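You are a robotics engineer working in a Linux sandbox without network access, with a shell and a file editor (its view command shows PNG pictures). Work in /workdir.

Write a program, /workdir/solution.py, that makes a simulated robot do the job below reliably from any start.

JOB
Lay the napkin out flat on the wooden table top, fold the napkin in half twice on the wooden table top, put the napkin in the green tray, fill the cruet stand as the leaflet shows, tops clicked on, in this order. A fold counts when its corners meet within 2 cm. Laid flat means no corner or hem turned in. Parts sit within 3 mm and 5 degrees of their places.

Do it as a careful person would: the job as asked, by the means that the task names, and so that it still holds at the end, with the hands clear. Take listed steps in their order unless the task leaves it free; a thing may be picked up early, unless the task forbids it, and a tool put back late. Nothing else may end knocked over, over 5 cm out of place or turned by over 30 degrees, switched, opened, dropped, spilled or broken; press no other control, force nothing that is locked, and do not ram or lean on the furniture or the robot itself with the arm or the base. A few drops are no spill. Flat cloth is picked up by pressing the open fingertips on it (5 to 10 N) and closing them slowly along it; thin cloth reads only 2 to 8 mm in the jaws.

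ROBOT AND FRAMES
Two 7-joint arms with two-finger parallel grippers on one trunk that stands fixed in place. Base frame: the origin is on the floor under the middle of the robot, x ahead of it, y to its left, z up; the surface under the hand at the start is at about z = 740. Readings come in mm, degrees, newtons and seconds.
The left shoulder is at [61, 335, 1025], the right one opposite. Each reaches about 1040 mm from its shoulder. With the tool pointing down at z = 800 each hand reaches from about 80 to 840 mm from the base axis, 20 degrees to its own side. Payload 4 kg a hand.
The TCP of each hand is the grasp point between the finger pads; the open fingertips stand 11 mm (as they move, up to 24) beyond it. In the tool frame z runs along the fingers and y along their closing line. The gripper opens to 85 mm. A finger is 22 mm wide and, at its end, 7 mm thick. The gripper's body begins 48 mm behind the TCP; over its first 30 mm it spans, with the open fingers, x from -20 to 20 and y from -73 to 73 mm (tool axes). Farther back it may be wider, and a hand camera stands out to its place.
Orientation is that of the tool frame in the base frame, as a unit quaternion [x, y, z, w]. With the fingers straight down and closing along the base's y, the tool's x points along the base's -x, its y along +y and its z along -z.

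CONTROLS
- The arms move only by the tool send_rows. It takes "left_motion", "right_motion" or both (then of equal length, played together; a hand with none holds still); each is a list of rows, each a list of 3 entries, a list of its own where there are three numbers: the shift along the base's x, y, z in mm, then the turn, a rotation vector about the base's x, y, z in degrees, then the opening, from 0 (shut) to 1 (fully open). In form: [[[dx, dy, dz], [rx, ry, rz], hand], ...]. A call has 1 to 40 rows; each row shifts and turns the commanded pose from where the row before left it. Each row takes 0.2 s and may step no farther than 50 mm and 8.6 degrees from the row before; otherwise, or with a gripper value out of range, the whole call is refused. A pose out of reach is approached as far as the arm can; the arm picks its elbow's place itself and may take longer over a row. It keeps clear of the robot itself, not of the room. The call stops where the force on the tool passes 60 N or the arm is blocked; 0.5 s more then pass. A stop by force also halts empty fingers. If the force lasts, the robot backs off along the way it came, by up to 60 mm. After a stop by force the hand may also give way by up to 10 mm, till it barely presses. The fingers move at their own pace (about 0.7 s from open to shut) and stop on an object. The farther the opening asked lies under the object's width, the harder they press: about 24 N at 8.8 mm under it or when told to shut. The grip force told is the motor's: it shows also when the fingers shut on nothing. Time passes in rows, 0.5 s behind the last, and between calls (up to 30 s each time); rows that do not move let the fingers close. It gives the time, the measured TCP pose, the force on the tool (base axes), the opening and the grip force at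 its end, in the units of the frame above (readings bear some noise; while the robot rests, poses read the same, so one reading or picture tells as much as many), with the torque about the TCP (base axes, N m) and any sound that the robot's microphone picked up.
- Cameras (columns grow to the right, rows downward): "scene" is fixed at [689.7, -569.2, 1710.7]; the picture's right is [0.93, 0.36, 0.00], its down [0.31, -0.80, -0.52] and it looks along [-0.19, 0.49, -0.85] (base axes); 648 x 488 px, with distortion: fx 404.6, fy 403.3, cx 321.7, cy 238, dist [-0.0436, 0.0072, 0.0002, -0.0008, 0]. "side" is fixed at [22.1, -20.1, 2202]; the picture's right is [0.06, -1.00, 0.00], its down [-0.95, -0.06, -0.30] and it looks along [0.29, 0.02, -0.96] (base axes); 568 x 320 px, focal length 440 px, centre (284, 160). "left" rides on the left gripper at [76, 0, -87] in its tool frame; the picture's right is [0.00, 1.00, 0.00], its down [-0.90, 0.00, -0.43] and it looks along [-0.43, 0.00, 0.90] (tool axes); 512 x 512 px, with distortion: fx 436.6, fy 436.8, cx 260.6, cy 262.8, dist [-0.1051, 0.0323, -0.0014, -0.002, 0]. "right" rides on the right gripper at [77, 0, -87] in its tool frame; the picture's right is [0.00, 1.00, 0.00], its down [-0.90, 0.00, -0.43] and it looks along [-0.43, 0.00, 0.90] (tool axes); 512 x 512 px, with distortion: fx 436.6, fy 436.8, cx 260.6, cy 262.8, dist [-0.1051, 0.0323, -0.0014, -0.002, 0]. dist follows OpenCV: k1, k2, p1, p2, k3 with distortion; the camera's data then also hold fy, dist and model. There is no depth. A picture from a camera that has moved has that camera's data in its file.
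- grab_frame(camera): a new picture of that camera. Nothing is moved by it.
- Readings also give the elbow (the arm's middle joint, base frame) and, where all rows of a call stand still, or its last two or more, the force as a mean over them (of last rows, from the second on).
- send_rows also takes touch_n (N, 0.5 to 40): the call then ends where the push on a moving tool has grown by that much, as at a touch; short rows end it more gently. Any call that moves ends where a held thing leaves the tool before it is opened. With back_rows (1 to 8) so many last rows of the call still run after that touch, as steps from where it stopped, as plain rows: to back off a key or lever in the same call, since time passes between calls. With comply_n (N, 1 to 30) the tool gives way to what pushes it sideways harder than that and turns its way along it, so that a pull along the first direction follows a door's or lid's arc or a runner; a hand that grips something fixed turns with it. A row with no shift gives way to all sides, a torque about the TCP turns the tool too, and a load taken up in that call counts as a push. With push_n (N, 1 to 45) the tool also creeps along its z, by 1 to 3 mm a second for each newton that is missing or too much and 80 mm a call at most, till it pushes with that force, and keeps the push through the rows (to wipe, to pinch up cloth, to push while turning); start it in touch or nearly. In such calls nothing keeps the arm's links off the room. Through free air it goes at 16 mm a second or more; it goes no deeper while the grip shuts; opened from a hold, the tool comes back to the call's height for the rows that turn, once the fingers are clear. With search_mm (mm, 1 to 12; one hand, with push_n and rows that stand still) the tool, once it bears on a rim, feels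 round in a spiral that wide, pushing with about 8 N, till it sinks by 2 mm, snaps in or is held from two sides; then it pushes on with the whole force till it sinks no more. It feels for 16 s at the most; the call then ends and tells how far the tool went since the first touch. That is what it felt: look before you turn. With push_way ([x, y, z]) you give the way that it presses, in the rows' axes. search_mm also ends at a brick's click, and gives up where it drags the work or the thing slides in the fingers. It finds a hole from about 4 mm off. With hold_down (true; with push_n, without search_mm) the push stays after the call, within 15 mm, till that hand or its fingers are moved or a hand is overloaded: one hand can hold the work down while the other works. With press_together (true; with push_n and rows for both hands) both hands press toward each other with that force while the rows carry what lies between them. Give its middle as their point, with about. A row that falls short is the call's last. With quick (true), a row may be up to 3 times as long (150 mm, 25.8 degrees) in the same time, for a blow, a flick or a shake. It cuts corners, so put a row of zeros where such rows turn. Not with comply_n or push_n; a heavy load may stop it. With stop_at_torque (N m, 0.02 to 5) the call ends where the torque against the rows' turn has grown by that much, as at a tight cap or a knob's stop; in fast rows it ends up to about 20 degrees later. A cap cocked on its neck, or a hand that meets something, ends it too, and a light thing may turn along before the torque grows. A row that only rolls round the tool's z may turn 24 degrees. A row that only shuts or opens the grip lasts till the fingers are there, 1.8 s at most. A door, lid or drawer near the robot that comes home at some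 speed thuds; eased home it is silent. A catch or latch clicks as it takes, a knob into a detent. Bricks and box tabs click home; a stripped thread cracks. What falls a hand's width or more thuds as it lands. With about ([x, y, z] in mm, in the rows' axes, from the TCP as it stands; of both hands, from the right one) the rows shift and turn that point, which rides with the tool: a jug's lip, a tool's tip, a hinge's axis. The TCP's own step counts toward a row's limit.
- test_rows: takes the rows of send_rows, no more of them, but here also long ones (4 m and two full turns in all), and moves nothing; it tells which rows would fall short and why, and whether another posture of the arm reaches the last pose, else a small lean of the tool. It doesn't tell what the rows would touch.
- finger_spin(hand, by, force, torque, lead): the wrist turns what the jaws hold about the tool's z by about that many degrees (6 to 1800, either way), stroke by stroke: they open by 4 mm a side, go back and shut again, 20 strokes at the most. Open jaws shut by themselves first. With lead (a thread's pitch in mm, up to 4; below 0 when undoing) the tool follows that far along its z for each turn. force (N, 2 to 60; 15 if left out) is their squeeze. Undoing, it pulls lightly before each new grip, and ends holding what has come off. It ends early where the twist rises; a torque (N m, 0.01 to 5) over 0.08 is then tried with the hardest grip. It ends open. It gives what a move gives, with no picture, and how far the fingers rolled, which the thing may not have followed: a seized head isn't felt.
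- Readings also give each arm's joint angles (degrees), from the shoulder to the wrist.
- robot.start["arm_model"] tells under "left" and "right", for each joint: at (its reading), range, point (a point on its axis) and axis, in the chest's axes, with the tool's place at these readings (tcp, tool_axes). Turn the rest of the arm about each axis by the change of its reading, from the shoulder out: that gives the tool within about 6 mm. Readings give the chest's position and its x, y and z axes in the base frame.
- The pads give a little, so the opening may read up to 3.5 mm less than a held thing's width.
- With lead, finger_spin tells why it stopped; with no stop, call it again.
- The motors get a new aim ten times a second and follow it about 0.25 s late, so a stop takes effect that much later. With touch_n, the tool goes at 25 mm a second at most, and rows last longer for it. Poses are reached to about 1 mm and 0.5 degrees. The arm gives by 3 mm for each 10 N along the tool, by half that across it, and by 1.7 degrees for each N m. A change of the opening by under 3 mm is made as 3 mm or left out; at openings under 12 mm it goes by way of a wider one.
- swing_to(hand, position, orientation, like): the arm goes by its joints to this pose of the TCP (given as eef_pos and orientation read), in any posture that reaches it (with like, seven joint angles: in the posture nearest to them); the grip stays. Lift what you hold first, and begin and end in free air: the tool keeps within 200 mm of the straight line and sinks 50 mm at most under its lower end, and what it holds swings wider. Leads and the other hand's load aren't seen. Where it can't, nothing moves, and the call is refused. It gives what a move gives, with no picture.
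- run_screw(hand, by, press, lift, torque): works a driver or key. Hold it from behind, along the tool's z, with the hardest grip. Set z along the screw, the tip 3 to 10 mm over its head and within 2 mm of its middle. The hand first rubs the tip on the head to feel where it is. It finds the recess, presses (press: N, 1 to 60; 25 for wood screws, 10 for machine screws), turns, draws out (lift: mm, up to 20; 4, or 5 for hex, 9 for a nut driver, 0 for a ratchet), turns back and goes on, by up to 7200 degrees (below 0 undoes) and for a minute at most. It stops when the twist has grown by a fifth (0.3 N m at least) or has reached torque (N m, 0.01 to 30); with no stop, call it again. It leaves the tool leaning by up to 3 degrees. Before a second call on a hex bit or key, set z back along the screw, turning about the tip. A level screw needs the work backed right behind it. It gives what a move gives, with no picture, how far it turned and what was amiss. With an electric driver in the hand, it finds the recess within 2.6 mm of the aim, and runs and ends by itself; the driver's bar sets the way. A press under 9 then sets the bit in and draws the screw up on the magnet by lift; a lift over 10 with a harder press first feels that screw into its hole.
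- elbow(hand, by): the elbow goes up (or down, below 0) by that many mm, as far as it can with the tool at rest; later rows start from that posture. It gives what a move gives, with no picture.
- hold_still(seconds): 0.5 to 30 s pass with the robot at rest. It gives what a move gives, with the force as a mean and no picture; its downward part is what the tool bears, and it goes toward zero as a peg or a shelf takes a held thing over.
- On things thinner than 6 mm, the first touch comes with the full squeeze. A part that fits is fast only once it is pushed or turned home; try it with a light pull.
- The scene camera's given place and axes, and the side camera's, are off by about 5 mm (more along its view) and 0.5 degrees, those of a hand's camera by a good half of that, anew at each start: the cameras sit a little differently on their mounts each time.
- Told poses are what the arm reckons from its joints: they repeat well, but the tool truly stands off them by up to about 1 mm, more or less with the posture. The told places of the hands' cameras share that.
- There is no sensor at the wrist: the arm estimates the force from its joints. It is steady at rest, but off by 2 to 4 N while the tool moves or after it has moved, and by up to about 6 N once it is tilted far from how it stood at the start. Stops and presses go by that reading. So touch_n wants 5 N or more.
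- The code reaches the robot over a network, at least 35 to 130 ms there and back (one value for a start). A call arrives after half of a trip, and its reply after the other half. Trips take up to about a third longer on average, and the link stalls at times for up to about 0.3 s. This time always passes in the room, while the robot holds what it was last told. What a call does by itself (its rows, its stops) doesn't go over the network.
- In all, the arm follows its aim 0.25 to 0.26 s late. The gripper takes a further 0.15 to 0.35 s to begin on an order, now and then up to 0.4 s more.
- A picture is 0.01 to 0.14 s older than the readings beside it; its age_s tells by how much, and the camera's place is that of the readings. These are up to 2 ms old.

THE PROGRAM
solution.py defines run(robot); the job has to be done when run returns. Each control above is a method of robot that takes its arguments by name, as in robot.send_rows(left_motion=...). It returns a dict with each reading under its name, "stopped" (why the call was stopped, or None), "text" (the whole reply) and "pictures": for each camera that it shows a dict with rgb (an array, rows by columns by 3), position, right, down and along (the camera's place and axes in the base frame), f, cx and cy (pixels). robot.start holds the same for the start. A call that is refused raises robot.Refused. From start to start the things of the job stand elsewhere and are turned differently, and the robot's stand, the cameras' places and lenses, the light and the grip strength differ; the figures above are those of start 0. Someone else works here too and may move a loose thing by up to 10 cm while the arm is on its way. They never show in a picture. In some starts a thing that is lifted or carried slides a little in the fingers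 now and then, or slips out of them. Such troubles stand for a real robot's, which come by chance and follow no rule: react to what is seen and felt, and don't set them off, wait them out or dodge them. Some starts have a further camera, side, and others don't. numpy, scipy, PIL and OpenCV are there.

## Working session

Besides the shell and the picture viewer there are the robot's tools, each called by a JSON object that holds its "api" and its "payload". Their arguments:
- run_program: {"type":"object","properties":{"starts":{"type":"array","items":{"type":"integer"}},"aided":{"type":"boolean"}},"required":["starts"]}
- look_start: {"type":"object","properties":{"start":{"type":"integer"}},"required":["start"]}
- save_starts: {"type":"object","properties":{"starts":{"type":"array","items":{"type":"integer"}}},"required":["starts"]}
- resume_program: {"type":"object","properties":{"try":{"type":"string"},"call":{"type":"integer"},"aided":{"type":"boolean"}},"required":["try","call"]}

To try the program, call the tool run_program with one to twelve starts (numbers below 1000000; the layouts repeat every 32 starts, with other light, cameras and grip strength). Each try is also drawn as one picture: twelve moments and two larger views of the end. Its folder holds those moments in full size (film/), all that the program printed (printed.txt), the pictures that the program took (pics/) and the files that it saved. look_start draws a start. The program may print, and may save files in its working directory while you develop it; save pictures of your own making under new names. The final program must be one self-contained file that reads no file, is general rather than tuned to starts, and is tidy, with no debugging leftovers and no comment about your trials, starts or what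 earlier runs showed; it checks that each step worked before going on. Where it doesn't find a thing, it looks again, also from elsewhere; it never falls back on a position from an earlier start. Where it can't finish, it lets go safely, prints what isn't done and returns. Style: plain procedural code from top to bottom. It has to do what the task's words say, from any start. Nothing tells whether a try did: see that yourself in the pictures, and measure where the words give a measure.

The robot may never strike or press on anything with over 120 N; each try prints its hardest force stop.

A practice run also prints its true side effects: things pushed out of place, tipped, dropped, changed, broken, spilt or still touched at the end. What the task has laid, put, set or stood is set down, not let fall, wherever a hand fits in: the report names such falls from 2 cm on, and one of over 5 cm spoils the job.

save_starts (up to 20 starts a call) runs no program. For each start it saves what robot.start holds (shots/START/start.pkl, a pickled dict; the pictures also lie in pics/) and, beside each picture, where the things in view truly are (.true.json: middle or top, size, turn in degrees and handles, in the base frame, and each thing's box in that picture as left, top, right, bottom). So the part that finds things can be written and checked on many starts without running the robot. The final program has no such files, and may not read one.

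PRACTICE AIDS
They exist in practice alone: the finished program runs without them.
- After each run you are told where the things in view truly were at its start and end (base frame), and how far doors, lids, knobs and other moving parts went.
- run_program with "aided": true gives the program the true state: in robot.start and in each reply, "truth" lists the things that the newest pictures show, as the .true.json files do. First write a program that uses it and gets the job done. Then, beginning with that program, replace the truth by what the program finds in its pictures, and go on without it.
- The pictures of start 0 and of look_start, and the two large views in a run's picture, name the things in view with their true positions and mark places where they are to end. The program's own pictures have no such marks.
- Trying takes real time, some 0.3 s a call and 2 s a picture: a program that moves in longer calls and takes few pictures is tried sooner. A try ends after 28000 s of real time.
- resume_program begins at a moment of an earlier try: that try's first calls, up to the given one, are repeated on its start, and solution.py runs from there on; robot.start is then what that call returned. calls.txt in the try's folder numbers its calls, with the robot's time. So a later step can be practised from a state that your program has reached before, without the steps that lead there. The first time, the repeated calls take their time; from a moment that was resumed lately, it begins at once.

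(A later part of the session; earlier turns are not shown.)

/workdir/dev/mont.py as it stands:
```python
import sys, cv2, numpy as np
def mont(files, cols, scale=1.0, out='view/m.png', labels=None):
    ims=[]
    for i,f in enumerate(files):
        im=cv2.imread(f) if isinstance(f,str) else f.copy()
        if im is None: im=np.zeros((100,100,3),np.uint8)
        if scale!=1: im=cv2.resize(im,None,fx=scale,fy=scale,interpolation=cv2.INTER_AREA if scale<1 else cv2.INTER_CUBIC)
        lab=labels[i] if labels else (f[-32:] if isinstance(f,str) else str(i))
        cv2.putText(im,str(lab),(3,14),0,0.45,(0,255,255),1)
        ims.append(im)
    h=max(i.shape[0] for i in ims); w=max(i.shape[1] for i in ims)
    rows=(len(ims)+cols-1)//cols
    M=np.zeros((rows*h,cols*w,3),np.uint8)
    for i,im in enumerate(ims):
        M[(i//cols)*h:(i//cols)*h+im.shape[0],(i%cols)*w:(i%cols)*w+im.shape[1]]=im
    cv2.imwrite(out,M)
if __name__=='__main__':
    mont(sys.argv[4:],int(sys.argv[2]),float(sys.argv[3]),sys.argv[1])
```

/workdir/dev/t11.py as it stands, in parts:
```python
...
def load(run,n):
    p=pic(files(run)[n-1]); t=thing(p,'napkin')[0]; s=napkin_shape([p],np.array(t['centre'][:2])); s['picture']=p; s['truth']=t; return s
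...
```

```bash
cd /workdir && cat dev/p1_look.py dev/p8_job.py dev/p9_run.py dev/x5.py dev/xlib.py dev/ed.py dev/nl.py dev/cl.sh dev/t11.py
```

```text
# ---------------------------------------------------------------- pictures

# Tints are the logs of red over green and of green over blue; colours are ranges of tint, less the wood's.
WOOD_TINT = np.array([0.38, 0.47])
COLOURS = {"oil cruet": ((-9, -0.5), (0.0, 9)), "vinegar cruet": ((-0.15, 9), (-9, -0.6)),
           "cheese shaker": ((-0.25, 0.3), (0.6, 9)), "chili shaker": ((0.55, 9), (-0.5, 0.3)),
           "grey": ((-0.55, -0.12), (-0.6, -0.15)), "tray": ((-9, -0.38), (-0.55, -0.05)),
           "stand": ((-0.17, 0.15), (-0.45, -0.13)), "red": ((0.22, 9), (-0.7, -0.05)), "cloth": ((-0.42, 9), (-0.8, -0.13))}


def blurred(layer, sigma):
    return cv2.GaussianBlur(layer, (0, 0), sigma)


def disc(size):
    return cv2.getStructuringElement(cv2.MORPH_ELLIPSE, (int(size) | 1, int(size) | 1))


def edge_field(logs):
    """Edges as vectors at twice their angle, of a length that levels off at one."""
    across, down = (cv2.Sobel(logs, cv2.CV_32F, *order, scale=1 / 8) for order in ((1, 0), (0, 1)))
    field = np.dstack([(down ** 2 - across ** 2).mean(2), (-2 * across * down).mean(2)])
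    length = np.linalg.norm(field, axis=2, keepdims=True) + 1e-9
    return field / np.sqrt(length) / (np.sqrt(length) + 0.05)


def finger_mask(picture, point, axes, width):
    mask = np.zeros(picture["rgb"].shape[:2], np.uint8)
    for side in (1, -1):
        corners = [(x, side * (width / 2 + y), fingertip_reach(width) - back)
                   for half, ys, back in ((13, (-2, 10), -2), (14, (-2, 22), 36), (20, (-8, 40), 60))
                   for x in (half, -half) for y in ys]
        outline = cv2.convexHull(project(picture, point + np.array(corners) @ axes.T).astype(np.int32))
        cv2.fillConvexPoly(mask, outline, 1)
    return mask > 0


def prepared(picture, hand, point, axes, width):
    """Adds to a picture its colours as told from the table's wood, its edges and its dark spots."""
    picture = {key: np.array(value, float) if isinstance(value, list) else value for key, value in picture.items()}
    logs = np.log(blurred(picture["rgb"].astype(np.float32), 0.8) + 6)
    tint = logs[..., :2] - logs[..., 1:]
    picture.update(light=logs.mean(2), edges=edge_field(logs))
    if hand not in state["cameras"]:
        wood = np.linalg.norm(tint - WOOD_TINT, axis=2) < 0.3
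        state["cameras"][hand] = {"wood": np.median(tint[wood], axis=0), "shift": mount_shift(picture, point, axes, width)}
    picture["position"] = picture["position"] + axes @ state["cameras"][hand]["shift"]
    picture["tint"] = tint - state["cameras"][hand]["wood"]
    picture["clear"] = (~finger_mask(picture, point, axes, width)).astype(np.float32)
    return picture


def look(hand):
    picture = state["robot"].grab_frame(camera=hand)["pictures"][hand]
    return prepared(picture, hand, position(hand), orientation(hand), opening(hand))


def sample(layer, pixels):
    """A layer's values at pixel places; zero outside the picture."""
    flat = pixels.reshape(-1, 2).astype(np.float32)
    rows = np.resize(flat, (len(flat) // 1024 + 1, 1024, 2))
    values = cv2.remap(layer, rows, None, cv2.INTER_LINEAR)
    return values.reshape(-1, *layer.shape[2:])[:len(flat)].reshape(*pixels.shape[:-1], *layer.shape[2:])


def edge_match(picture, points, tangents, sigma):
    """How well the picture has edges that run along the tangents at the points."""
    pixels = project(picture, points)
    run = project(picture, points + tangents) - pixels
    angle = 2 * np.arctan2(run[..., 1], run[..., 0])
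    field = sample(softened(picture, "edges", sigma), pixels)
    return field[..., 0] * np.cos(angle) + field[..., 1] * np.sin(angle)


def step_up(values, level, width):
    return np.clip((values - level) / width + 0.5, 0, 1)


def cue(picture, name):
    """How much each pixel shows a colour, a small hole or something black, from 0 to 1."""
    light = picture["light"]
    per_mm = picture["f"] / (picture["position"][2] - TABLE)
    if name == "checks":
        return cv2.morphologyEx(cue(picture, "red"), cv2.MORPH_CLOSE, np.ones((int(26 * per_mm) | 1,) * 2))
    if name == "redness":
        return step_up(picture["tint"][..., 0], 0.1, 0.8)
    if name == "hole":
        xx, yy, xy = (cv2.Sobel(blurred(light, per_mm), cv2.CV_32F, *order, scale=0.25) for order in ((2, 0), (0, 2), (1, 1)))
        return step_up(((xx + yy) / 2 - np.hypot((xx - yy) / 2, xy)) * (per_mm ** 2 + 1), 0.08, 0.12)
    if name == "black":
        around = cv2.morphologyEx(light, cv2.MORPH_CLOSE, np.ones((int(45 * per_mm) | 1,) * 2))
        return step_up(around - light, 0.6, 1.0) * step_up(-np.abs(picture["tint"][..., 0] + 0.3), -0.2, 0.15)
    bounds = [step_up(picture["tint"][..., index], low, 0.14) * step_up(-picture["tint"][..., index], -high, 0.14)
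              for index, (low, high) in enumerate(COLOURS[name])]
    return bounds[0] * bounds[1]


def softened(picture, name, sigma):
    if (name, sigma) not in picture:
        layer = picture[name] if name in picture else cue(picture, name)
        picture[name, sigma] = blurred(layer, sigma)
    return picture[name, sigma]


def best_fit(score, guesses, spread):
    """The values, from the guesses on, that score best, and their score. The pictures sharpen as it goes."""
    random, values, spread = np.random.default_rng(0), np.array(guesses, float), np.array(spread, float)
    for sigma in (2.0, 2.0, 2.0, 1.0, 1.0, 1.0, 1.0, 1.0, 1.0):
        marks = score(values, sigma)
        best = values[np.argsort(-marks)[:12]]
        values = np.vstack([best, np.repeat(best, 14, axis=0) + random.normal(size=(14 * len(best), len(spread))) * spread])
        spread = spread * 0.66
    return best[0], float(marks.max())


def mount_shift(picture, point, axes, width):
    """How far the camera sits from its told place, in the tool frame, judged by where it sees the fingertips."""
    tip, half = fingertip_reach(width), width / 2
    marks = [((x, half, tip), (0, -0.7, 0.7)) for x in np.linspace(-9, 6, 8)]
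    marks += [((-11, half, tip - back), (-0.7, -0.7, 0)) for back in np.linspace(4, 24, 8)]
    marks += [((8, half + y, tip), (0.7, 0, 0.7)) for y in np.linspace(2, 5, 8)]
    points, outward = np.concatenate([marks, np.array(marks) * [1, -1, 1]]).transpose(1, 0, 2)

    def score(shifts, sigma):
        inside, outside = (sample(softened(picture, "light", sigma),
                                  project(picture, point + (points + side * sigma * outward - shifts[:, None]) @ axes.T))
                           for side in (-0.4, 0.4))
        return np.tanh(np.exp(outside - inside) / 3 - 1 / 3).mean(1)

    return best_fit(score, np.mgrid[-8:9:2, -8:9:2, -8:9:4].reshape(3, -1).T, [1.5, 1.5, 2.0])[0]


# ---------------------------------------------------------------- the job

def clear_work_area():
    """Moves the bottles and the stand out of the strip where the napkin is to be spread."""
    if "stand" not in state:
        uncover_stand()
        rest("left")
    for name in KINDS:
        persist(park_part, name)
    uncover_stand()
    rest("left")
    persist(park_stand)


def let_go_safely():
    """Sets down whatever the hands still hold and lifts them."""
    for hand in HANDS:
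        if state["grip"][hand] == 0:
            shift([hand], UP * (TABLE + 15 - position(hand)[2]), 8, touch_n=7)
            set_grip([hand], [min(opening(hand) + 24, FULL_OPENING)])
            withdraw(hand, 70)
    state.pop("held", None)


def attempt(what, step, *arguments):
    """Takes a step of the job; where it fails, lets go and tells what is not done."""
    try:
        step(*arguments)
    except (Unfinished, state["robot"].Refused) as reason:
        print(f"Not done: {what} ({reason})")
        let_go_safely()
        return False
    return True


def run(robot):
    state.update(robot=robot, reply=robot.start, grip=dict.fromkeys(HANDS, FULL_OPENING), cameras={}, placed=[], clicks=0,
                 random=np.random.default_rng(0))
    if attempt("any of the job", first_look):
        attempt("clearing a place for the napkin", clear_work_area)
        attempt("the napkin", do_napkin)
        attempt("the cruet stand", fill_stand)
        for hand in HANDS:
            rest(hand)
def run(robot):
    xinit(robot); napkin_traces(); globals().update(MOST_PASSES=9,MOST_FOLDS=2,print=lambda *a,**k:(LOG.write(' '.join(map(str,a))+'\n'),LOG.flush()))
    f=choose_holds
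    def capped(*a):
        if state['reply']['clock']>620: raise Unfinished('time cap')
        return f(*a)
    globals()['choose_holds']=capped
    if guarded(first_look):
        for step in (clear_work_area,do_napkin,fill_stand): guarded(step) or let_go_safely()
        for h in HANDS: rest(h)


import time, json, traceback
LOG=open('log.txt','w'); JL=open('joints.txt','w')
np.set_printoptions(suppress=True,linewidth=170,precision=1)
def log(*a):
    print(*a,file=LOG,flush=True)
X={'n':0,'calls':0,'truth':{},'tag':''}
class Spy:
    def __init__(s,robot): s.r=robot; s.start=robot.start; s.Refused=robot.Refused
    def __getattr__(s,name):
        def call(**k):
            r=getattr(s.r,name)(**k); X['calls']+=1
            if 'right_eef_pos' in r: print(X['calls'],name,r['clock'],*(f"{h[0]} {np.round(r[h+'_eef_pos'])} {np.round(r[h+'_joint angles'])}" for h in HANDS),file=JL,flush=True)
            if name=='grab_frame':
                X['n']+=1; h=k['camera']; p=r['pictures'][h]; f=f"x{X['n']:03d}_{X['tag']}"; X['file']=f
                cv2.imwrite(f+'.png',p['rgb'][:,:,::-1]); d={a:(v.tolist() if hasattr(v,'tolist') else v) for a,v in p.items() if a!='rgb'}
                if h in HANDS: d.update(hand=h,tcp=position(h).tolist(),axes=orientation(h).tolist(),opening=opening(h))
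                d['truth']=X['last']=r.get('truth') or []; json.dump(d,open(f+'.json','w'))
            elif name=='send_rows':
                hs=[h for h in HANDS if h+'_motion' in k]; o={a:v for a,v in k.items() if 'motion' not in a}
                extra=[l for l in r['text'].split('\n') if l.startswith(('heard','the right tool','the left tool')) or 'short' in l]
                if o or r['stopped'] or extra or X.get('all') or (len(k[hs[0]+'_motion'])==1 and not any(k[hs[0]+'_motion'][0][0])):
                    log(f"    c{X['calls']} t{r['clock']:.0f}",*(f"{h[0]}{np.array(r[h+'_eef_pos'])} F{np.array(r[h+'_contact_force']).round()} o{r[h+'_opening']}" for h in hs),o or '',(r['stopped'] or '').split(':',1)[-1][:46],[e[:130] for e in extra] or '',reading(hs[0],'joint angles').round() if 'short' in r['text'] else '')
            elif name=='test_rows' and 'fall short' in r['text']: log('    test:',r['text'][:170].replace('\n',' ').replace('(1 is at the shoulder)',''),reading([h for h in HANDS if h+'_motion' in k][0],'joint angles').round())
            elif name=='elbow': log('    elbow',reading(k['hand'],'joint angles').round(),'->',np.round(r[k['hand']+'_joint angles']))
            return r
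        return call
def true_of(name):
    return [t for t in X.get('last',[]) if t['name']=={'pourer':'pourer','top':'shaker top'}.get(KINDS.get(name),{'stand':'cruet stand'}.get(name,name))]
def short(a):
    if isinstance(a,dict): return a.get('name','{}')
    if isinstance(a,(float,np.floating)): return f'{a:.0f}'
    return a if isinstance(a,(str,int,bool)) else ''
def trace(name,after=None):
    f=globals()[name]
    def g(*a,**k):
        old=X['tag']; X['tag']=(name+'-'+str(short(a[0]) if a else '')).replace(' ','-').strip('-')
        if not after: log(f"{name} {' '.join(str(short(x)) for x in a)} c{X['calls']} t{state['reply']['clock']:.0f}")
        try: r=f(*a,**k)
        except Lost: log('  LOST in',name); raise
        finally: X['tag']=old
        if after: after(r,*a)
        return r
    g.__name__=name; globals()[name]=g
def a_locate(r,name,yaw):
    s=state[name]; c=s['foot']+s['axis']*height_of(name)/2; T=true_of(name); t=min(T,key=lambda t:distance(t['centre'],c)) if T else None
    log('  locate',name,X['file'][:4],c.round(),f"tilt {tilt_of(s['axis']):.0f} to {heading(s['axis']):.0f} s{s['score']:.2f}",*(('err',c-t['centre'],'tilt',t['tilt']) if t else ()))
def a_stand(r,yaw,*a):
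    s=state['stand']; T=true_of('stand')
    log('  stand',X['file'][:4],s['foot'].round(),f"s{s['score']:.2f}",*(('err',s['foot']+13*UP-T[0]['centre'],round(wrap(s['yaw']-T[0]['yaw'],90),1)) if T else ()))
    if not a and state['placed']:
        n=state['placed'][-1]; c=seat_of(n)+UP*height_of(n)/2; T=true_of(n)
        if T: t=min(T,key=lambda t:distance(t['centre'],c)); log('  PLACED',n,'true-seat',t['centre']-c,'tilt',t['tilt'])
def a_take(r,name,up): log('  took',name,*(('foot',r['foot'],'pitch',round(np.degrees(np.arctan2(r['axis'][0],-r['axis'][2]))),'gf',state['reply']['right_gripper_force']) if r else ('NONE',)))
def xinit(robot):
    state.update(robot=Spy(robot),reply=robot.start,cameras={},placed=[],clicks=0,random=np.random.default_rng(0),grip={h:(85.0 if robot.start[h+'_opening']>80 else 0.0 if robot.start[h+'_opening']<9 else robot.start[h+'_opening']) for h in HANDS})
    for n in('survey','set_aside','lay_ready','recover','mount','park_stand','fit_in','press_home','first_look'): trace(n)
    trace('locate',a_locate); trace('locate_stand',a_stand); trace('take',a_take); trace('sits_in_place',lambda r,n:log('  sits',n,r)); before('let_go',lambda:'held' in state and 'stand' in state and log('  depth',round(foot_height(state['held'])-seat_of(state['held']['name'])[2],1))); X['t0']=time.time()
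def guarded(f,*a):
    try: f(*a); log('DONE',f.__name__,f"t{state['reply']['clock']:.0f} real {time.time()-X['t0']:.0f}"); return True
    except Unfinished as e: log('UNFINISHED',f.__name__,e)
    except Exception: log('CRASH',traceback.format_exc()[-900:])

def plan_png(shape,tag,marks=()):
    p=shape['picture']; o=np.arange(-200,200,1.0); mid=(shape['outline'].min(0)+shape['outline'].max(0))/2; P=np.stack(np.meshgrid(mid[0]-o,mid[1]-o,[741.],indexing='ij'),-1)[:,:,0]
    im=cv2.remap(p['rgb'][:,:,::-1].copy(),project(p,P).astype(np.float32),None,cv2.INTER_CUBIC); px=lambda q:(int(round(mid[1]-q[1]+200)),int(round(mid[0]-q[0]+200)))
    for q in shape['outline'][::5]: cv2.circle(im,px(q),0,(255,255,0),-1)
    for i,q in enumerate(shape['truth'].get('own_corners',[])): cv2.putText(im,str(i),px(q),0,0.45,(255,0,0),2); cv2.circle(im,px(q),2,(255,0,0),-1)
    for a,b,col in marks: cv2.line(im,px(a),px(b),col,2)
    cv2.putText(im,tag,(4,392),0,0.6,(0,255,255),2); cv2.imwrite(shape['file'],im)
def a_see(shape,*a):
    T=true_of('napkin'); t=shape['truth']=T[0] if T else {}; c,sides,stray=measure(shape); shape['file']='n'+X['file'][1:4]+'.png'; X['shape']=shape
    C=np.array(t.get('own_corners',np.zeros((4,3)))); d=lambda i,j:round(distance(C[i],C[j])); D=sorted(d(i,j) for i in range(4) for j in range(i))
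    shape['tag']=f"{t.get('lies_open')} "+(f"gap {D[-1]}" if D[-1]<60 else f"gaps {D[0]},{D[1]}" if D[1]<60 else '')+f" st{stray:.0f}"; plan_png(shape,shape['tag'])
    log('  SEE',shape['file'],shape['tag'],'sides',sides.round(),'z',C[:,2]-740,'top',t.get('top_z'),'mid',c.mean(0).round())
def a_pinch(r,poses,width,*a):
    log('  pinch',width,*(f"{h[0]} yaw {yaw_and_lean(p[1])[0]:.0f} lean {np.linalg.norm(yaw_and_lean(p[1])[1]):.0f} o{opening(h)}" for h,p in poses.items()))
    if 'shape' in X: plan_png(X['shape'],X['shape']['tag'],[((p[0]+p[1][:,2]*24-p[1][:,1]*width/2),(p[0]+p[1][:,2]*24+p[1][:,1]*width/2),(0,255,0) if h=='left' else (255,0,255)) for h,p in poses.items()])
def a_corners(r,*a): log('  corners',*(f"{k['score']:.2f}{k['red']}:{np.argmin(D)}/{D.min():.0f}".replace(', ','') for k in r[:5] for D in [np.linalg.norm(np.array(X['shape']['truth'].get('own_corners',np.zeros((4,3))))[:,:2]-k['point'],axis=1)]))
def a_lay(r,start,end,floor,hang,angle,span,turns):
    log('  laid',start.round(),end.round(),f'span {span:.0f}',*(f"{h[0]} o{opening(h)} err {np.linalg.norm(position(h)-pair_at(end,floor+6,angle,span,turns)[h][0]):.0f}" for h in turns))
    if 100<hang<160: peek('laid',('right',))
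def napkin_traces():
    for n in('spread','smooth','fetch_napkin','fold_first','fold_second','put_in_tray','uncover_stand'): trace(n)
    trace('see_napkin',a_see); trace('pinch_up',a_pinch); trace('known_corners',a_corners); trace('lay_down',a_lay); trace('corners_meet',a_meet)
    trace('choose_holds',lambda r,*a:log('  holds',r and ''.join('C' if 'corner' in h else 'a' for h in r['holds'].values())+f" span {r['span']:.0f} way {r['way']} angle {r['angle']:.0f}"))
    trace('locate_tray',lambda r:log('  tray',state['tray']))
def a_meet(r,shape):
    c=measure(shape)[0]; L=shape['outline'][np.linalg.norm(shape['outline']-c[0],axis=1)<60]; o=heading(c[0]-c[2])
    log('  MEET',bool(r),shape['tag'],[round(distance(*L[np.argmax(L@direction(o+np.array([-a,a])),axis=0)])) for a in (27,31,35)] if len(L) else '',(np.array(shape['truth'].get('own_corners',np.zeros((4,3))))-[0,0,740]).astype(int).tolist())

def resumed(robot,board,tray,leaflet):
    r=robot.hold_still(seconds=0.5); robot.start.update({k:v for k,v in r.items() if k not in robot.start})
    robot.start.setdefault('arm_model',{'left':{'axis':[[0,0,-1]]*7,'tool_axes':[[0,0,-1]]*3},'right':{'axis':[[0,0,1]]*7,'tool_axes':[[0,0,-1]]*3}})
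    xinit(robot); napkin_traces(); state['reply']=r
    for k,v in (('board',board),('tray',tray),('leaflet',leaflet)): state[k]={'foot':np.array([v[0],v[1],740.]),'yaw':v[2]}
def peek(tag,cams=('scene',)):
    for c in cams: X['tag']=tag+'-'+c; state['robot'].grab_frame(camera=c)
    T=true_of('napkin')
    if T: C=np.array(T[0]['own_corners']); log('  PEEK',tag,X['file'][:4],(C-[0,0,740]).astype(int).tolist(),'top',T[0]['top_z'],[opening(h) for h in HANDS])
def before(name,f):
    g=globals()[name]; globals()[name]=lambda *a,**k:(f(),g(*a,**k))[1]
def after(name,f):
    g=globals()[name]; globals()[name]=lambda *a,**k:(g(*a,**k),f())[0]
def edit(f):
    global s,F
    F='/workdir/dev/'+f; s=open(F).read()
def save(): open(F,'w').write(s)
def rep(a,b):
    global s
    assert s.count(a)==1,(s.count(a),a)
    s=s.replace(a,b)
def block(start,end,new):
    global s
    i=s.index(start); j=s.index(end,i) if end else len(s)
    s=s[:i]+new+s[j:]
import sys,re,glob
for d in sorted(glob.glob(f'/workdir/runs/{sys.argv[1]}_*'),key=lambda d:int(d.split('start')[1])):
    if len(sys.argv)>2 and d.split('start')[1] not in sys.argv[2:]: continue
    out=[]
    for l in open(d+'/log.txt'):
        l=l.strip()
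        if l.startswith('SEE'): m=re.match(r'SEE n(\d+).png (.*?) +st',l); out.append(f'[{m[2]}]')
        elif l.startswith('holds'): w=l.split(); out.append(w[1]+(('+' if w[5]=='1' else '-') if len(w)>2 else ''))
        elif l.startswith(('smooth','fetch','fold_','put_in')): out.append(l.split()[0].replace('_napkin','').replace('fold_','F').upper()[:5])
        elif l.startswith('pinch') and ' o0.' in l: out.append('miss')
        elif l.startswith('MEET'): out.append('meet'+l.split()[1][0])
        elif l.startswith(('DONE','UNFIN','CRASH','Not done')): out.append('\n   <'+l[:110]+'>')
    print(d.split('/')[-1],' '.join(out))
#!/bin/bash
# cl.sh run_dir : log without call lines
grep -vE '^    c[0-9]|^[0-9]+ (send_rows|elbow|hold_still|swing_to|test_rows)' /workdir/runs/$1/log.txt
exec(open('/workdir/dev/v.py').read())
def setup(run):
    state.clear(); state['cameras']={}; F=files(run); P=[pic(F[0]),pic(F[1])]
    T={t['name']:t for t in truth(int(run.split('start')[1])%32) if 'centre' in t}
    for k,n in (('board','white serving board'),('tray','green tray')): state[k]={'foot':at_height(T[n]['centre'],740),'yaw':T[n]['yaw']+90}
    state['leaflet']=find_leaflet(P)
def load(run,n):
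    p=pic(files(run)[n-1]); t=thing(p,'napkin')[0]; s=napkin_shape([p],np.array(t['centre'][:2])); s['picture']=p; s['truth']=t; return s
def plan(s,marks=(),R=190,k=1.3):
    p=s['picture']; o=np.arange(-R,R,1/k); mid=(s['outline'].min(0)+s['outline'].max(0))/2; P=np.stack(np.meshgrid(mid[0]-o,mid[1]-o,[741.],indexing='ij'),-1)[:,:,0]
    im=cv2.remap(np.clip(p['rgb'][:,:,::-1]*1.3,0,255).astype(np.uint8),project(p,P).astype(np.float32),None,cv2.INTER_CUBIC); px=lambda q:(int(round((mid[1]-q[1]+R)*k)),int(round((mid[0]-q[0]+R)*k)))
    for q in s['outline'][::3]: cv2.circle(im,px(q),0,(255,255,0),-1)
    for q in s['truth']['own_corners']: cv2.circle(im,px(q),2,(255,0,0),-1)
    for a,b,col in marks: cv2.line(im,px(a),px(b),col,1)
    cv2.putText(im,f"{p['file'].split('start')[1][:8]} {s['truth']['lies_open']}",(4,im.shape[0]-8),0,0.6,(0,255,255),2); return im
def sheet(ims,cols,f='/workdir/view/a.png'):
    ims=ims+[ims[0]*0]*(-len(ims)%cols); cv2.imwrite(f,np.vstack([np.hstack(ims[i:i+cols]) for i in range(0,len(ims),cols)]))
if __name__=='__main__':
    ims=[]
    for run,ns in (('96',(12,19,23)),('103',(18,23)),('100',(13,)),('122',(12,))):
        run='037_start'+run; setup(run)
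        for n in ns:
            try: s=load(run,n)
            except Exception as e: print(run,n,e); continue
            c=measure(s)[0]; ims.append(plan(s,[(a,b,(0,255,0)) for a,b in zip(c,np.roll(c,1,0))]))
            C=np.array(s['truth']['own_corners']); print(run,n,[round(distance(a,b)) for a,b in zip(C,np.roll(C,1,0))],round(len(s['cells'])/312**2,3),s['truth']['lies_open'])
    sheet(ims,4)
```

```bash
cd /workdir && python3 dev/nl.py 037; grep -nE '^    (c[0-9]|test|elbow)|laid|spread|holds' runs/037_start105/log.txt | sed -n '/spread/,$p' | head -50 | cut -c1-330
```

```text
037_start96 
   <DONE first_look t14 real 33> [0.32] 
   <DONE clear_work_area t82 real 145> [0.34] CC+ [0.92] SMOOT [0.97] SMOOT CC- [0.93] CC- [0.87] CC- miss [0.9] CC- [0.85] CC- [0.92] SMOOT [0.99] SMOOT CC+ [0.91] SMOOT [0.96] SMOOT [0.97] CC- [0.86] CC- miss 
   <UNFINISHED do_napkin the napkin could not be laid flat> 
   <DONE fill_stand t893 real 1939>
037_start100 
   <DONE first_look t14 real 31> [0.28] 
   <DONE clear_work_area t71 real 114> [0.28] CC- [0.71] CC+ [0.83] SMOOT [0.98] SMOOT CC+ [0.43] Ca- [0.62] CC+ [0.38] CC- [0.32] CC+ [0.41] aa- [0.37] aa- 
   <UNFINISHED do_napkin the napkin could not be laid flat> 
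   <DONE fill_stand t814 real 2024>
037_start103 
   <DONE first_look t15 real 29> [0.36] 
   <DONE clear_work_area t65 real 104> [0.36] CC+ [0.82] CC- [0.83] CC- [0.77] CC- [0.86] SMOOT [0.93] SMOOT [0.95] CC- [0.83] CC+ [0.89] SMOOT [0.95] SMOOT [0.96] CC- [0.44] CC- [0.53] CC+ 
   <UNFINISHED do_napkin the napkin could not be laid flat> 
   <DONE fill_stand t876 real 2115>
037_start105 
   <DONE first_look t16 real 35> [0.38] 
   <DONE clear_work_area t88 real 140> [0.38] CC+ [0.4] CC+ [0.42] aa- [0.44] CC- [0.48] CC+ [0.86] CC+ [0.32] CC+ [0.32] aa- [0.46] CC+ 
   <UNFINISHED do_napkin the napkin could not be laid flat> 
   <DONE fill_stand t849 real 2098>
037_start107 
   <DONE first_look t14 real 29> [0.37] 
   <DONE clear_work_area t86 real 134> [0.37] CC- [0.91] CC+ [0.88] SMOOT [0.99] FFIRS [0.52 gaps 7,9] FSECO [0.28 gap 53] meetF meetF meetF [0.28 gap 53] CC- [0.35] CC- [0.37] Ca- miss [0.36] aa- [0.66] CC+ [0.87] SMOOT [0.91] SMOOT [0.89] CC+ [0.89] SMOOT [0.87] SMOOT [0.87] 
   <UNFINISHED do_napkin time cap> 
   <DONE fill_stand t1138 real 2797>
037_start109 
   <DONE first_look t17 real 36> [0.35] 
   <DONE clear_work_area t86 real 141> [0.35] CC- [0.88] CC+ [0.85] CC+ miss [0.86] SMOOT [0.97] SMOOT [0.98] FFIRS [0.5 gaps 5,6] FSECO [0.25 gap 33] meetF meetF meetF [0.25 gap 33] Ca- [0.25 gaps 31,47] CC+ [0.34] Ca- [0.54] aa- [0.64] aa- [0.45] Ca+ [0.37] 
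   <UNFINISHED do_napkin time cap> 
   <DONE fill_stand t978 real 2666>
037_start112 
   <DONE first_look t15 real 30> [0.37] FETCH [0.31] 
   <DONE clear_work_area t119 real 263> [0.31] Ca- [0.51] CC+ [0.87] CC- [0.83] SMOOT [0.95] SMOOT [0.97] CC- [0.89] SMOOT [0.96] SMOOT [0.96] CC- miss [0.95] SMOOT [0.96] FFIRS [0.51 gaps 2,3] FSECO [0.26 gap 29] meetT [0.26 gap 29] PUT_I [0.26 gap 13] meetT 
   <DONE do_napkin t607 real 1638> 
   <Not done: mounting the vinegar cruet (the vinegar cruet was not found)> 
   <Not done: mounting the second pourer (its bottle is not in the stand)> 
   <DONE fill_stand t847 real 2069>
037_start113 
   <DONE first_look t16 real 34> [0.34] 
   <DONE clear_work_area t86 real 144> [0.34] CC+ [0.84] CC- [0.87] SMOOT [0.99] FFIRS [0.52 gaps 2,7] FSECO miss [0.28 gaps 7,9] meetF meetF meetF [0.28 gaps 7,9] CC+ miss [0.26 gaps 9,11] CC+ miss [0.26 gaps 8,9] FETCH [0.28] aa- [0.38] aC+ [0.77] CC- [0.84] SMOOT [0.95] SMOOT [0.94] 
   <UNFINISHED do_napkin time cap> 
   <Not done: mounting the second pourer (the second pourer was not found)> 
   <DONE fill_stand t1194 real 2896>
037_start116 
   <DONE first_look t15 real 32> [0.37] 
   <DONE clear_work_area t91 real 147> [0.37] CC+ [0.85] SMOOT [0.93] SMOOT [0.93] CC+ miss [0.85] CC- [0.93] CC- miss [0.92] aC- [0.87] CC- [0.84] CC- [0.75] CC- miss [0.28 gaps 20,55] aC+ 
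   <UNFINISHED do_napkin the napkin could not be laid flat> 
   <Not done: mounting the first pourer (the hand cannot get at the first pourer to press it on)> 
   <DONE fill_stand t794 real 1827>
037_start119 
   <DONE first_look t14 real 31> [0.37] FETCH [0.26 gaps 10,45] 
   <DONE clear_work_area t134 real 286> [0.26 gaps 10,45] aC- miss [0.28 gaps 19,39] aa- [0.26] aa- [0.32] aa- miss [0.32] Ca+ [0.38] aa- [0.37 gaps 50,50] aC+ [0.56] CC- [0.57] CC- 
   <UNFINISHED do_napkin the napkin could not be laid flat> 
   <DONE fill_stand t768 real 2180>
037_start122 
   <DONE first_look t15 real 32> [0.28] 
   <DONE clear_work_area t90 real 140> [0.28] CC+ [0.92] SMOOT [0.98] SMOOT CC- [0.8] CC- [0.77] CC- [0.81] CC- [0.75] CC- [0.47] CC+ [0.75] CC- [0.86] CC- 
   <UNFINISHED do_napkin the napkin could not be laid flat> 
   <Not done: mounting the chili shaker (there is no room to set the chili shaker upright)> 
   <Not done: mounting the second top (its bottle is not in the stand)> 
   <DONE fill_stand t794 real 1857>
037_start126 
   <DONE first_look t16 real 33> [0.33] 
   <DONE clear_work_area t88 real 136> [0.33] CC+ miss [0.33] Ca- [0.49] CC+ [0.45] Ca+ miss [0.45] Ca+ [0.49] Ca+ [0.53] Ca- [0.74] CC+ [0.45] CC+ 
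   <UNFINISHED do_napkin the napkin could not be laid flat> 
   <DONE fill_stand t715 real 1612>
74:spread {} c71 t94
77:    c74 t102 l[546.3 -33.2 770.5] F[-0.  0. -1.] o38.1 r[ 364.  -108.8  771. ] F[ 1. -0. -0.] o37.6 {'touch_n': 12}   
79:    c75 t104 l[547.1 -33.7 764.3] F[-2.  1.  8.] o38.1 r[ 364.  -108.2  763.9] F[1. 1. 7.] o37.6 {'push_n': 8}   
81:    c76 t109 l[548.1 -33.3 766.2] F[-2.  1.  8.] o2.0 r[ 364.5 -108.6  765.4] F[ 3. -0.  6.] o2.0 {'push_n': 7}   
86:    c79 t117 l[ 422.3   88.6 1099.6] F[ 0. -3. -0.] o2.0 r[ 421.7 -138.4 1099.5] F[0. 3. 0.] o2.0 {'touch_n': 6}  the force on the tool changed by as much as w  
88:    c80 t119 l[ 237.6   81.6 1089.8] F[-0. -3. -0.] o2.0 r[ 272.4 -130.8 1092. ] F[1. 3. 0.] o2.0   ['right hand out of reach, approached as far as the arm can: row 6 (row 6: the arm would meet the other arm; short by 29.0 mm and 4.'] [ 17.  18. -24.  76.   7.  86. -40.]
90:    c81 t120 l[ 238.8   81.5 1074.2] F[ 0. -3.  0.] o2.0 r[ 269.7 -131.  1090.3] F[1. 2. 0.] o2.0   ['right hand out of reach, approached as far as the arm can: row 1 (row 1: the arm would meet the other arm; short by 33.0 mm and 3.'] [ 31.  12. -28.  89.   4.  95. -60.]
91:  laid [235. -25.] [564. -25.] span 223 l o2.0 err 445 r o2.0 err 435
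93:    c82 t121 l[ 238.3   82.2 1070.9] F[ 0. -4.  0.] o2.0 r[ 269.6 -131.1 1088. ] F[0. 4. 0.] o2.0 {'push_n': 4}   
95:    c83 t123 l[ 238.7  102.4 1068.6] F[0. 0. 0.] o38.4 r[ 269.6 -151.6 1087.3] F[-0.  1.  1.] o37.6 {'push_n': 4}   
103:  holds CC span 216 way 1 angle 94
104:spread {} c93 t134
107:    c96 t141 l[328.6  93.9 770.3] F[0. 0. 0.] o38.4 r[ 343.8 -120.8  770. ] F[-1. -0.  1.] o38.1 {'touch_n': 12}   
109:    c97 t143 l[329.7  94.3 764.2] F[-1.  2.  8.] o38.8 r[ 344.1 -120.6  763.9] F[-1. -1.  8.] o38.1 {'push_n': 8}   
111:    c98 t151 l[330.2  92.5 765.6] F[ 1. -1.  6.] o8.0 r[ 344.7 -119.9  765.4] F[-0.  1.  9.] o2.0 {'push_n': 7}   
116:    c101 t157 l[ 422.3   80.3 1099.2] F[ 0. -3.  0.] o2.0 r[ 420.6 -130.  1099.4] F[ 1.  2. -2.] o2.0 {'touch_n': 6}  the force on the tool changed by as much as w  
118:    c102 t163 l[ 269.    75.1 1090.8] F[ 1. -2.  1.] o2.0 r[ 280.7 -123.8 1091.4] F[ 1.  3. -1.] o2.0   ['right hand out of reach, approached as far as the arm can: row 5 (row 5: the arm would meet the other arm; short by 10.0 mm and 1.'] [ 14.  20. -31.  75.  10.  88. -43.]
120:    c103 t164 l[ 238.1   71.6 1076.1] F[ 2. -4. -0.] o2.0 r[ 279.3 -123.  1091.6] F[ 0.  5. -2.] o2.0   ['right hand out of reach, approached as far as the arm can: row 1 (row 1: the arm would meet the other arm; short by 42.0 mm and 4.'] [ 14.  18. -52.  86.  12.  95. -66.]
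121:  laid [235. -25.] [564. -25.] span 206 l o2.0 err 447 r o2.0 err 430
123:    c104 t165 l[ 238.4   72.  1072.7] F[ 1. -5. -0.] o2.0 r[ 277.8 -123.6 1085.7] F[-1.  6. -0.] o2.0 {'push_n': 4}   
125:    c105 t167 l[ 237.4   93.3 1070.9] F[1. 0. 0.] o38.4 r[ 278.3 -144.9 1083.9] F[-0. -1.  0.] o38.1 {'push_n': 4}   
133:  holds aa span 191 way -1 angle 119
134:spread {} c115 t177
136:    elbow [-57.  40. -84.  83.  40.  91. -24.] -> [-33.  20. -28.  84.   9.  78.   5.]
139:    c119 t187 l[206.4  79.4 769.4] F[-1. -0. -0.] o38.1 r[298.4 -88.  770.1] F[ 1.  1. -0.] o37.6 {'touch_n': 12}   
141:    c120 t189 l[206.7  78.3 765.6] F[-0.  1.  8.] o38.4 r[298.8 -87.6 763.9] F[ 0. -0.  7.] o38.1 {'push_n': 8}   
143:    c121 t197 l[206.1  79.  767. ] F[0. 1. 6.] o1.5 r[299.  -86.9 766.1] F[-0.  0.  7.] o6.8 {'push_n': 7}   
148:    c124 t205 l[ 422.    81.7 1099.3] F[ 1. -3. -1.] o1.5 r[ 421.7 -131.4 1098.9] F[-0.  4. -2.] o2.7 {'touch_n': 6}  the force on the tool changed by as much as w  
151:  laid [615. -25.] [280. -25.] span 209 l o1.5 err 1 r o2.7 err 1
153:    c127 t214 l[279.3  79.4 766.1] F[ 1. -2.  4.] o1.5 r[ 278.4 -129.3  769. ] F[1. 1. 3.] o2.7 {'push_n': 4}   
155:    c128 t216 l[279.3  98.8 764.5] F[ 1. -1.  2.] o37.6 r[ 278.8 -149.1  766.4] F[ 0.  0. -1.] o38.1 {'push_n': 4}   
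163:  holds CC span 248 way -1 angle 80
164:spread {} c138 t230
167:    c141 t237 l[367.  109.6 769.7] F[ 1. -0. -0.] o38.1 r[ 326.1 -135.   770.3] F[-1.  0.  0.] o37.6 {'touch_n': 12}   
169:    c142 t239 l[367.2 109.4 764.5] F[0. 1. 8.] o38.4 r[ 325.9 -134.8  764.3] F[-1.  0.  8.] o38.1 {'push_n': 8}   
171:    c143 t247 l[367.  109.2 766.3] F[-1. -2.  7.] o2.4 r[ 327.5 -133.6  765.8] F[0. 1. 6.] o2.0 {'push_n': 7}   
176:    c146 t254 l[ 418.4   89.8 1102.2] F[ 0. -7. -0.] o2.4 r[ 421.2 -140.4 1101.5] F[ 2.  7. -1.] o2.0 {'touch_n': 6}  the force on the tool changed by as much as w  
179:  laid [615. -25.] [280. -25.] span 225 l o2.4 err 4 r o2.0 err 2
181:    c149 t262 l[283.2  87.7 772.9] F[ 1. -5.  4.] o2.4 r[ 281.8 -137.6  765.5] F[1. 5. 5.] o2.0 {'push_n': 4}   
183:    c150 t264 l[281.1 110.2 768.8] F[ 0. -0.  1.] o38.1 r[ 280.  -159.3  764.3] F[0. 1. 3.] o38.1 {'push_n': 4}   
191:  holds CC span 202 way 1 angle 126
192:spread {} c160 t275
195:    c163 t283 l[343.8  83.  770.2] F[ 1. -1.  1.] o38.1 r[464.3 -79.3 769.6] F[0. 0. 0.] o38.4 {'touch_n': 12}   
197:    c164 t285 l[344.3  82.8 765.2] F[ 1. -0.  7.] o38.4 r[464.6 -79.3 763.6] F[-0. -2.  8.] o38.8 {'push_n': 8}   
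199:    c165 t293 l[346.7  79.  766.6] F[ 4. -7.  6.] o1.5 r[462.6 -74.8 765.3] F[-2.  5.  7.] o4.8 {'push_n': 7}   
204:    c168 t299 l[ 419.    69.8 1098.6] F[ 1. -6.  0.] o1.5 r[ 425.1 -118.7 1099.6] F[-0.  5. -1.] o2.0 {'touch_n': 6}  the force on the tool changed by as much as w  
206:    c169 t300 l[ 299.5   65.4 1092.8] F[ 1. -5.  0.] o1.5 r[ 309.2 -114.4 1093.2] F[-1.  5. -2.] o2.0   ['right hand out of reach, approached as far as the arm can: row 4 (row 4: the arm would meet the other arm; short by 6.0 mm and 1.0'] [  1.  27. -58.  74.  22.  91. -55.]
208:    c170 t304 l[ 299.6   64.2 1092.8] F[ 1. -3. -1.] o1.5 r[ 308.5 -112.9 1092.7] F[ 0.  3. -1.] o2.0   the arm was blocked (arm near the other arm); ['right hand out of reach, approached as far as the arm can: row 1 (row 1: the arm would meet the other arm; short by 12.0 mm and 1.'] [  8.  21. -59.  83.  17.  94. -67.]
210:    c171 t322 l[562.2  66.9 771.4] F[-0. -3.  2.] o1.5 r[ 562.5 -118.7  770.5] F[0. 1. 1.] o2.0 {'touch_n': 15}   
211:  laid [235. -25.] [564. -25.] span 184 l o1.5 err 2 r o2.0 err 2
```

```bash
cd /workdir && for s in 107 109 112 113; do echo == $s; dev/cl.sh 037_start$s | sed -n '/fold_first/,/MEET/p' | cut -c1-260 | head -24;  sed -n '/fold_second/,/MEET/p' runs/037_start$s/log.txt | grep -E '^    c[0-9]' | head -14 | cut -c1-200; done; dev/cl.sh 037_start112 | grep -A12 put_in_tray | cut -c1-250
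```

```text
== 107
fold_first {} c142 t222
  pinch 38 l yaw -2 lean 0 o2.0 r yaw -2 lean 0 o2.0
  laid [ 470. -110.] [470. 155.] span 288 l o2.0 err 1 r o2.0 err 1
  PEEK laid x015 [[307, 17, 1], [621, 13, 1], [629, 12, 2], [314, 15, 6]] top 760.0 [2.0, 2.0]
  SEE n016.png 0.52 gaps 7,9 st10 sides [317. 155. 317. 162.] z [1. 1. 2. 5.] top 755.0 mid [469.  91.]
fold_second {} c159 t257
  pinch 38 l yaw 91 lean 8 o2.3
  pinch 36 r yaw -89 lean 14 o1.6
  pinch 46 r yaw -89 lean 14 o2.0
  pinch 56 r yaw -89 lean 14 o3.5
  laid [325.  91.] [555.  91.] span 129 l o2.3 err 1 r o3.5 err 18
  PEEK laid x017 [[435, -5, 1], [474, -14, 3], [476, -23, 1], [452, -9, 3]] top 805.0 [2.3, 3.5]
  SEE n018.png 0.28 gap 53 st25 sides [154. 160. 161. 182.] z [1. 5. 1. 1.] top 785.0 mid [545.  74.]
  MEET False 0.28 gap 53 st25 [55, 56, 56] [[472, -5, 1], [517, -18, 5], [521, -26, 1], [489, -8, 1]]
    c162 t263 l[469.9 160.9 771.2] F[ 0. -1.  2.] o38.2 {'touch_n': 12}   
    c163 t265 l[470.4 159.6 765.2] F[-0.  1.  7.] o38.2 {'push_n': 8}   
    c164 t269 l[470.4 159.3 766.8] F[-1. -2.  6.] o2.3 {'push_n': 7}   
    c170 t280 r[467.9  24.2 772.4] F[ 0. -1.  1.] o35.5 {'touch_n': 12}   
    c171 t281 r[468.6  26.7 765.9] F[ 0. -2.  5.] o35.9 {'push_n': 6}   
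    c172 t283 r[467.7  27.4 766.9] F[-1.  0.  5.] o1.6 {'push_n': 5}   
    c175 t287 r[468.1  24.6 771.5] F[ 1. -0.  1.] o46.0 {'touch_n': 12}   
    c176 t289 r[467.8  26.1 765. ] F[ 0. -0.  2.] o46.0 {'push_n': 6}   
    c177 t296 r[468.7  26.6 767.1] F[-0. -1.  5.] o2.3 {'push_n': 5}   
    c180 t300 r[468.1  25.1 771.4] F[1. 1. 1.] o56.2 {'touch_n': 12}   
    c181 t301 r[468.7  26.5 765.4] F[1. 1. 2.] o56.2 {'push_n': 6}   
    c182 t309 r[468.6  27.2 767.5] F[-1. -2.  5.] o3.5 {'push_n': 5}   
    c188 t319 l[555.8 159.2 770.5] F[-0. -1.  3.] o2.3 r[537.6  25.3 769.6] F[0. 2. 3.] o3.5 {'push_n': 4}   
    c189 t321 l[600.5 158.5 766.8] F[-0. -2.  3.] o2.3 r[581.5  25.5 768.8] F[-2.  2.  6.] o3.5 {'push_n': 4}   
== 109
fold_first {} c177 t289
  pinch 38 l yaw -3 lean 0 o2.0 r yaw -3 lean 6 o2.0
  laid [ 438. -148.] [438. 117.] span 285 l o2.0 err 1 r o2.0 err 1
  PEEK laid x022 [[596, -22, 1], [592, -26, 4], [281, -23, 2], [286, -24, 1]] top 761.0 [2.0, 2.0]
  SEE n023.png 0.5 gaps 5,6 st6 sides [313. 156. 318. 161.] z [1. 4. 1. 1.] top 751.0 mid [438.  52.]
fold_second {} c194 t322
  pinch 38 l yaw 89 lean 8 o3.6
  pinch 36 r yaw -91 lean 14 o3.2
  laid [293.  52.] [523.  52.] span 129 l o3.6 err 4 r o3.2 err 19
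  PEEK laid x024 [[396, -37, 1], [427, -47, 1], [403, -41, 3], [406, -40, 2]] top 784.0 [3.6, 3.2]
  SEE n025.png 0.25 gap 33 st9 sides [159. 150. 157. 162.] z [1. 1. 2. 2.] top 768.0 mid [512.  42.]
  MEET False 0.25 gap 33 st9 [44, 45, 45] [[440, -36, 1], [471, -47, 1], [447, -40, 2], [449, -40, 2]]
    c197 t328 l[438.7 120.8 771.6] F[-2. -0.  1.] o37.7 {'touch_n': 12}   
    c198 t330 l[439.7 119.5 765.1] F[-2.  1.  7.] o37.9 {'push_n': 8}   
    c199 t338 l[439.1 118.8 766.4] F[-2. -0.  6.] o3.6 {'push_n': 7}   
    c205 t348 r[433.5 -15.3 771.7] F[0. 0. 1.] o36.0 {'touch_n': 12}   
    c206 t350 r[433.5 -13.7 766.4] F[-0. -1.  4.] o36.0 {'push_n': 6}   
    c207 t357 r[435.2 -12.8 767.8] F[0. 0. 5.] o3.2 {'push_n': 5}   
    c213 t368 l[521.6 117.6 771.1] F[-2. -8.  3.] o4.1 r[504.6 -14.  769.8] F[0. 6. 5.] o3.2 {'push_n': 4}   
    c214 t370 l[567.1 116.9 766.9] F[-3. -7.  3.] o3.6 r[548.5 -13.1 769.7] F[-1.  6.  4.] o3.2 {'push_n': 4}   
== 112
fold_first {} c297 t479
  pinch 38 l yaw 1 lean 0 o2.0 r yaw 1 lean 0 o2.0
  laid [ 485. -161.] [485. 104.] span 285 l o2.0 err 1 r o2.0 err 2
  PEEK laid x033 [[329, -37, 9], [642, -32, 2], [644, -35, 1], [331, -35, 1]] top 761.0 [2.0, 2.0]
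  SEE n034.png 0.51 gaps 2,3 st10 sides [315. 155. 319. 159.] z [10.  2.  1.  1.] top 754.0 mid [485.  40.]
fold_second {} c314 t516
  pinch 38 l yaw 89 lean 8 o4.8
  pinch 36 r yaw -91 lean 14 o3.2
  laid [340.  40.] [570.  40.] span 128 l o4.4 err 1 r o3.2 err 18
  PEEK laid x035 [[429, -44, 6], [453, -27, 1], [433, -44, 1], [427, -45, 1]] top 781.0 [4.4, 3.2]
  SEE n036.png 0.26 gap 29 st4 sides [159. 153. 159. 155.] z [6. 1. 1. 1.] top 760.0 mid [545.  35.]
  MEET True 0.26 gap 29 st4 [2, 2, 2] [[470, -40, 6], [492, -23, 1], [472, -40, 1], [468, -40, 1]]
    c317 t523 l[485.1 108.7 771.4] F[-1.  0. -1.] o38.0 {'touch_n': 12}   
    c318 t525 l[485.2 106.8 764.9] F[-1.  1.  9.] o38.0 {'push_n': 8}   
    c319 t532 l[485.5 106.7 766.4] F[-2.  1.  8.] o5.2 {'push_n': 7}   
    c325 t543 r[479.9 -27.5 771.2] F[0. 0. 1.] o36.4 {'touch_n': 12}   
    c326 t544 r[481.3 -25.3 766.2] F[ 0. -2.  6.] o36.8 {'push_n': 6}   
    c327 t548 r[481.3 -24.9 767.2] F[ 1. -1.  5.] o3.2 {'push_n': 5}   
    c333 t558 l[569.4 105.6 767.8] F[-1. -5.  2.] o4.4 r[552.4 -26.4 768.1] F[-0.  4.  5.] o3.2 {'push_n': 4}   
    c334 t560 l[614.5 105.4 766.7] F[-3. -3.  5.] o4.4 r[596.1 -25.6 767.7] F[-4.  3.  3.] o3.2 {'push_n': 4}   
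== 113
fold_first {} c142 t230
  pinch 38 l yaw 175 lean 0 o2.0 r yaw -5 lean 0 o2.0
  laid [ 434. -270.] [434.  -5.] span 288 l o2.0 err 1 r o2.0 err 1
  PEEK laid x017 [[278, -144, 1], [597, -144, 1], [591, -148, 2], [277, -147, 2]] top 762.0 [2.0, 2.0]
  SEE n018.png 0.52 gaps 2,7 st7 sides [316. 155. 316. 164.] z [1. 1. 2. 2.] top 751.0 mid [432. -67.]
fold_second {} c159 t277
  pinch 38 l yaw 90 lean 8 o2.4
  pinch 36 r yaw -90 lean 14 o0.0
  pinch 46 r yaw -90 lean 14 o1.6
  pinch 56 r yaw -90 lean 14 o2.0
  laid [289. -67.] [519. -67.] span 130 l o2.8 err 2 r o2.0 err 17
  PEEK laid x019 [[348, -98, 1], [355, -94, 1], [387, -142, 1], [394, -143, 2]] top 774.0 [2.8, 2.0]
  SEE n020.png 0.28 gaps 7,9 st30 sides [188. 151. 161. 175.] z [1. 1. 1. 3.] top 767.0 mid [492. -61.]
  MEET False 0.28 gaps 7,9 st30 [65, 65, 66] [[391, -98, 1], [398, -93, 1], [429, -140, 1], [435, -143, 3]]
    c162 t284 l[432.6   2.6 771.3] F[ 2. -1. -2.] o38.0 {'touch_n': 12}   
    c163 t285 l[432.8   0.9 764.4] F[-0. -0.  9.] o38.4 {'push_n': 8}   
    c164 t288 l[434.3  -0.1 766. ] F[ 2. -1.  8.] o2.4 {'push_n': 7}   
    c170 t299 r[ 429.4 -135.6  771.9] F[ 2. -2.  1.] o36.0 {'touch_n': 12}   
    c171 t301 r[ 429.5 -133.8  767.2] F[3. 0. 2.] o36.0 {'push_n': 6}   
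    c172 t308 r[ 430.4 -133.6  765.6] F[3. 1. 4.] o0.0 {'push_n': 5}   
    c175 t312 r[ 428.6 -135.1  771.2] F[4. 0. 0.] o46.0 {'touch_n': 12}   
    c176 t313 r[ 429.6 -133.   765.2] F[ 2. -1.  2.] o46.0 {'push_n': 6}   
    c177 t330 r[ 429.2 -133.4  765.6] F[ 1. -0.  6.] o1.6 {'push_n': 5}   
    c180 t334 r[ 428.9 -135.1  771.9] F[2. 0. 1.] o56.0 {'touch_n': 12}   
    c181 t336 r[ 429.2 -132.6  765.8] F[-0.  2.  2.] o56.0 {'push_n': 6}   
    c182 t344 r[ 429.3 -132.8  766.8] F[ 2. -1.  6.] o2.0 {'push_n': 5}   
    c188 t354 l[520.7   1.2 772.8] F[-0.  0.  4.] o2.8 r[ 501.3 -135.   768. ] F[1. 0. 0.] o2.0 {'push_n': 4}   
    c189 t357 l[565.1   0.5 772.6] F[-1. -0.  4.] o2.8 r[ 546.6 -135.1  767.4] F[ 1. -0.  7.] o2.0 {'push_n': 4}   
put_in_tray {} c347 t574
  pinch 58 l yaw 90 lean 20 o2.4 r yaw 90 lean 20 o12.4
  laid [284. 281.] [473. 276.] span 110 l o2.4 err 3 r o7.6 err 3
  PEEK laid x039 [[353, 201, 16], [361, 197, 6], [348, 197, 6], [348, 197, 7]] top 777.0 [2.4, 7.6]
  SEE n040.png 0.26 gap 13 st7 sides [154. 159. 170. 160.] z [16.  6.  6.  7.] top 767.0 mid [418. 275.]
  MEET True 0.26 gap 13 st7 [4, 10, 16] [[353, 199, 16], [361, 196, 6], [348, 195, 6], [348, 195, 7]]
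DONE do_napkin t607 real 1638
survey  c365 t610
park_stand  c371 t614
  stand x043 [ 434. -316.  748.] s0.55 err [-0.5  0.7  0. ] 0.0
mount oil cruet c374 t618
  locate oil cruet x044 [ 652. -284.  802.] tilt 0 to -0 s0.75 err [-0.8  0.8  0. ] tilt 0
  took oil cruet foot [ 1.  0. 68.] pitch 0 gf 41.4
```

```bash
cd /workdir && python3 dev/mont.py a 4 0.9 runs/037_start107/n016.png runs/037_start107/n018.png runs/037_start109/n023.png runs/037_start109/n025.png runs/037_start112/n034.png runs/037_start112/n036.png runs/037_start112/n040.png runs/037_start113/n020.png; nproc; free -g | head -2; ls runs | tail -30 | tr '\n' ' '; cat shots/0/pics/*left*.true.json | python3 -c "
import json,sys
d=json.load(sys.stdin)
for t in (d if isinstance(d,list) else d['things']):
    if t['name']=='napkin': print(t)"
```

```text
2
               total        used        free      shared  buff/cache   available
Mem:               3           0           3           0           0           3
023_start49 023_start53 023_start56 023_start58 024_start64 024_start66 025_start66 026_start66 027_start66 028_start66 029_start66 030_start66 031_start66 032_start66 033_start66 034_start66 035_start66 036_start66 037_start100 037_start103 037_start105 037_start107 037_start109 037_start112 037_start113 037_start116 037_start119 037_start122 037_start126 037_start96 {'name': 'napkin', 'centre': [419.0, 5.0, 757.0], 'corners': [[340.0, -84.0, 747.0], [488.0, -89.0, 750.0], [559.0, 19.0, 741.0], [372.0, 92.0, 750.0]], 'top_z': 798.0, 'own_corners': [[390.0, 35.0, 741.0], [473.0, 78.0, 761.0], [559.0, 19.0, 741.0], [340.0, -84.0, 747.0]], 'lies_open': 0.32, 'box': [19, -8, 268, 264]}Traceback (most recent call last):
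  File "/workdir/dev/mont.py", line 18, in <module>
    mont(sys.argv[4:],int(sys.argv[2]),float(sys.argv[3]),sys.argv[1])
    ~~~~^^^^^^^^^^^^^^^^^^^^^^^^^^^^^^^^^^^^^^^^^^^^^^^^^^^^^^^^^^^^^^
  File "/workdir/dev/mont.py", line 16, in mont
    cv2.imwrite(out,M)
    ~~~~~~~~~~~^^^^^^^
cv2.error: OpenCV(4.12.0) /io/opencv/modules/imgcodecs/src/loadsave.cpp:1051: error: (-2:Unspecified error) could not find a writer for the specified extension in function 'imwrite_'
```

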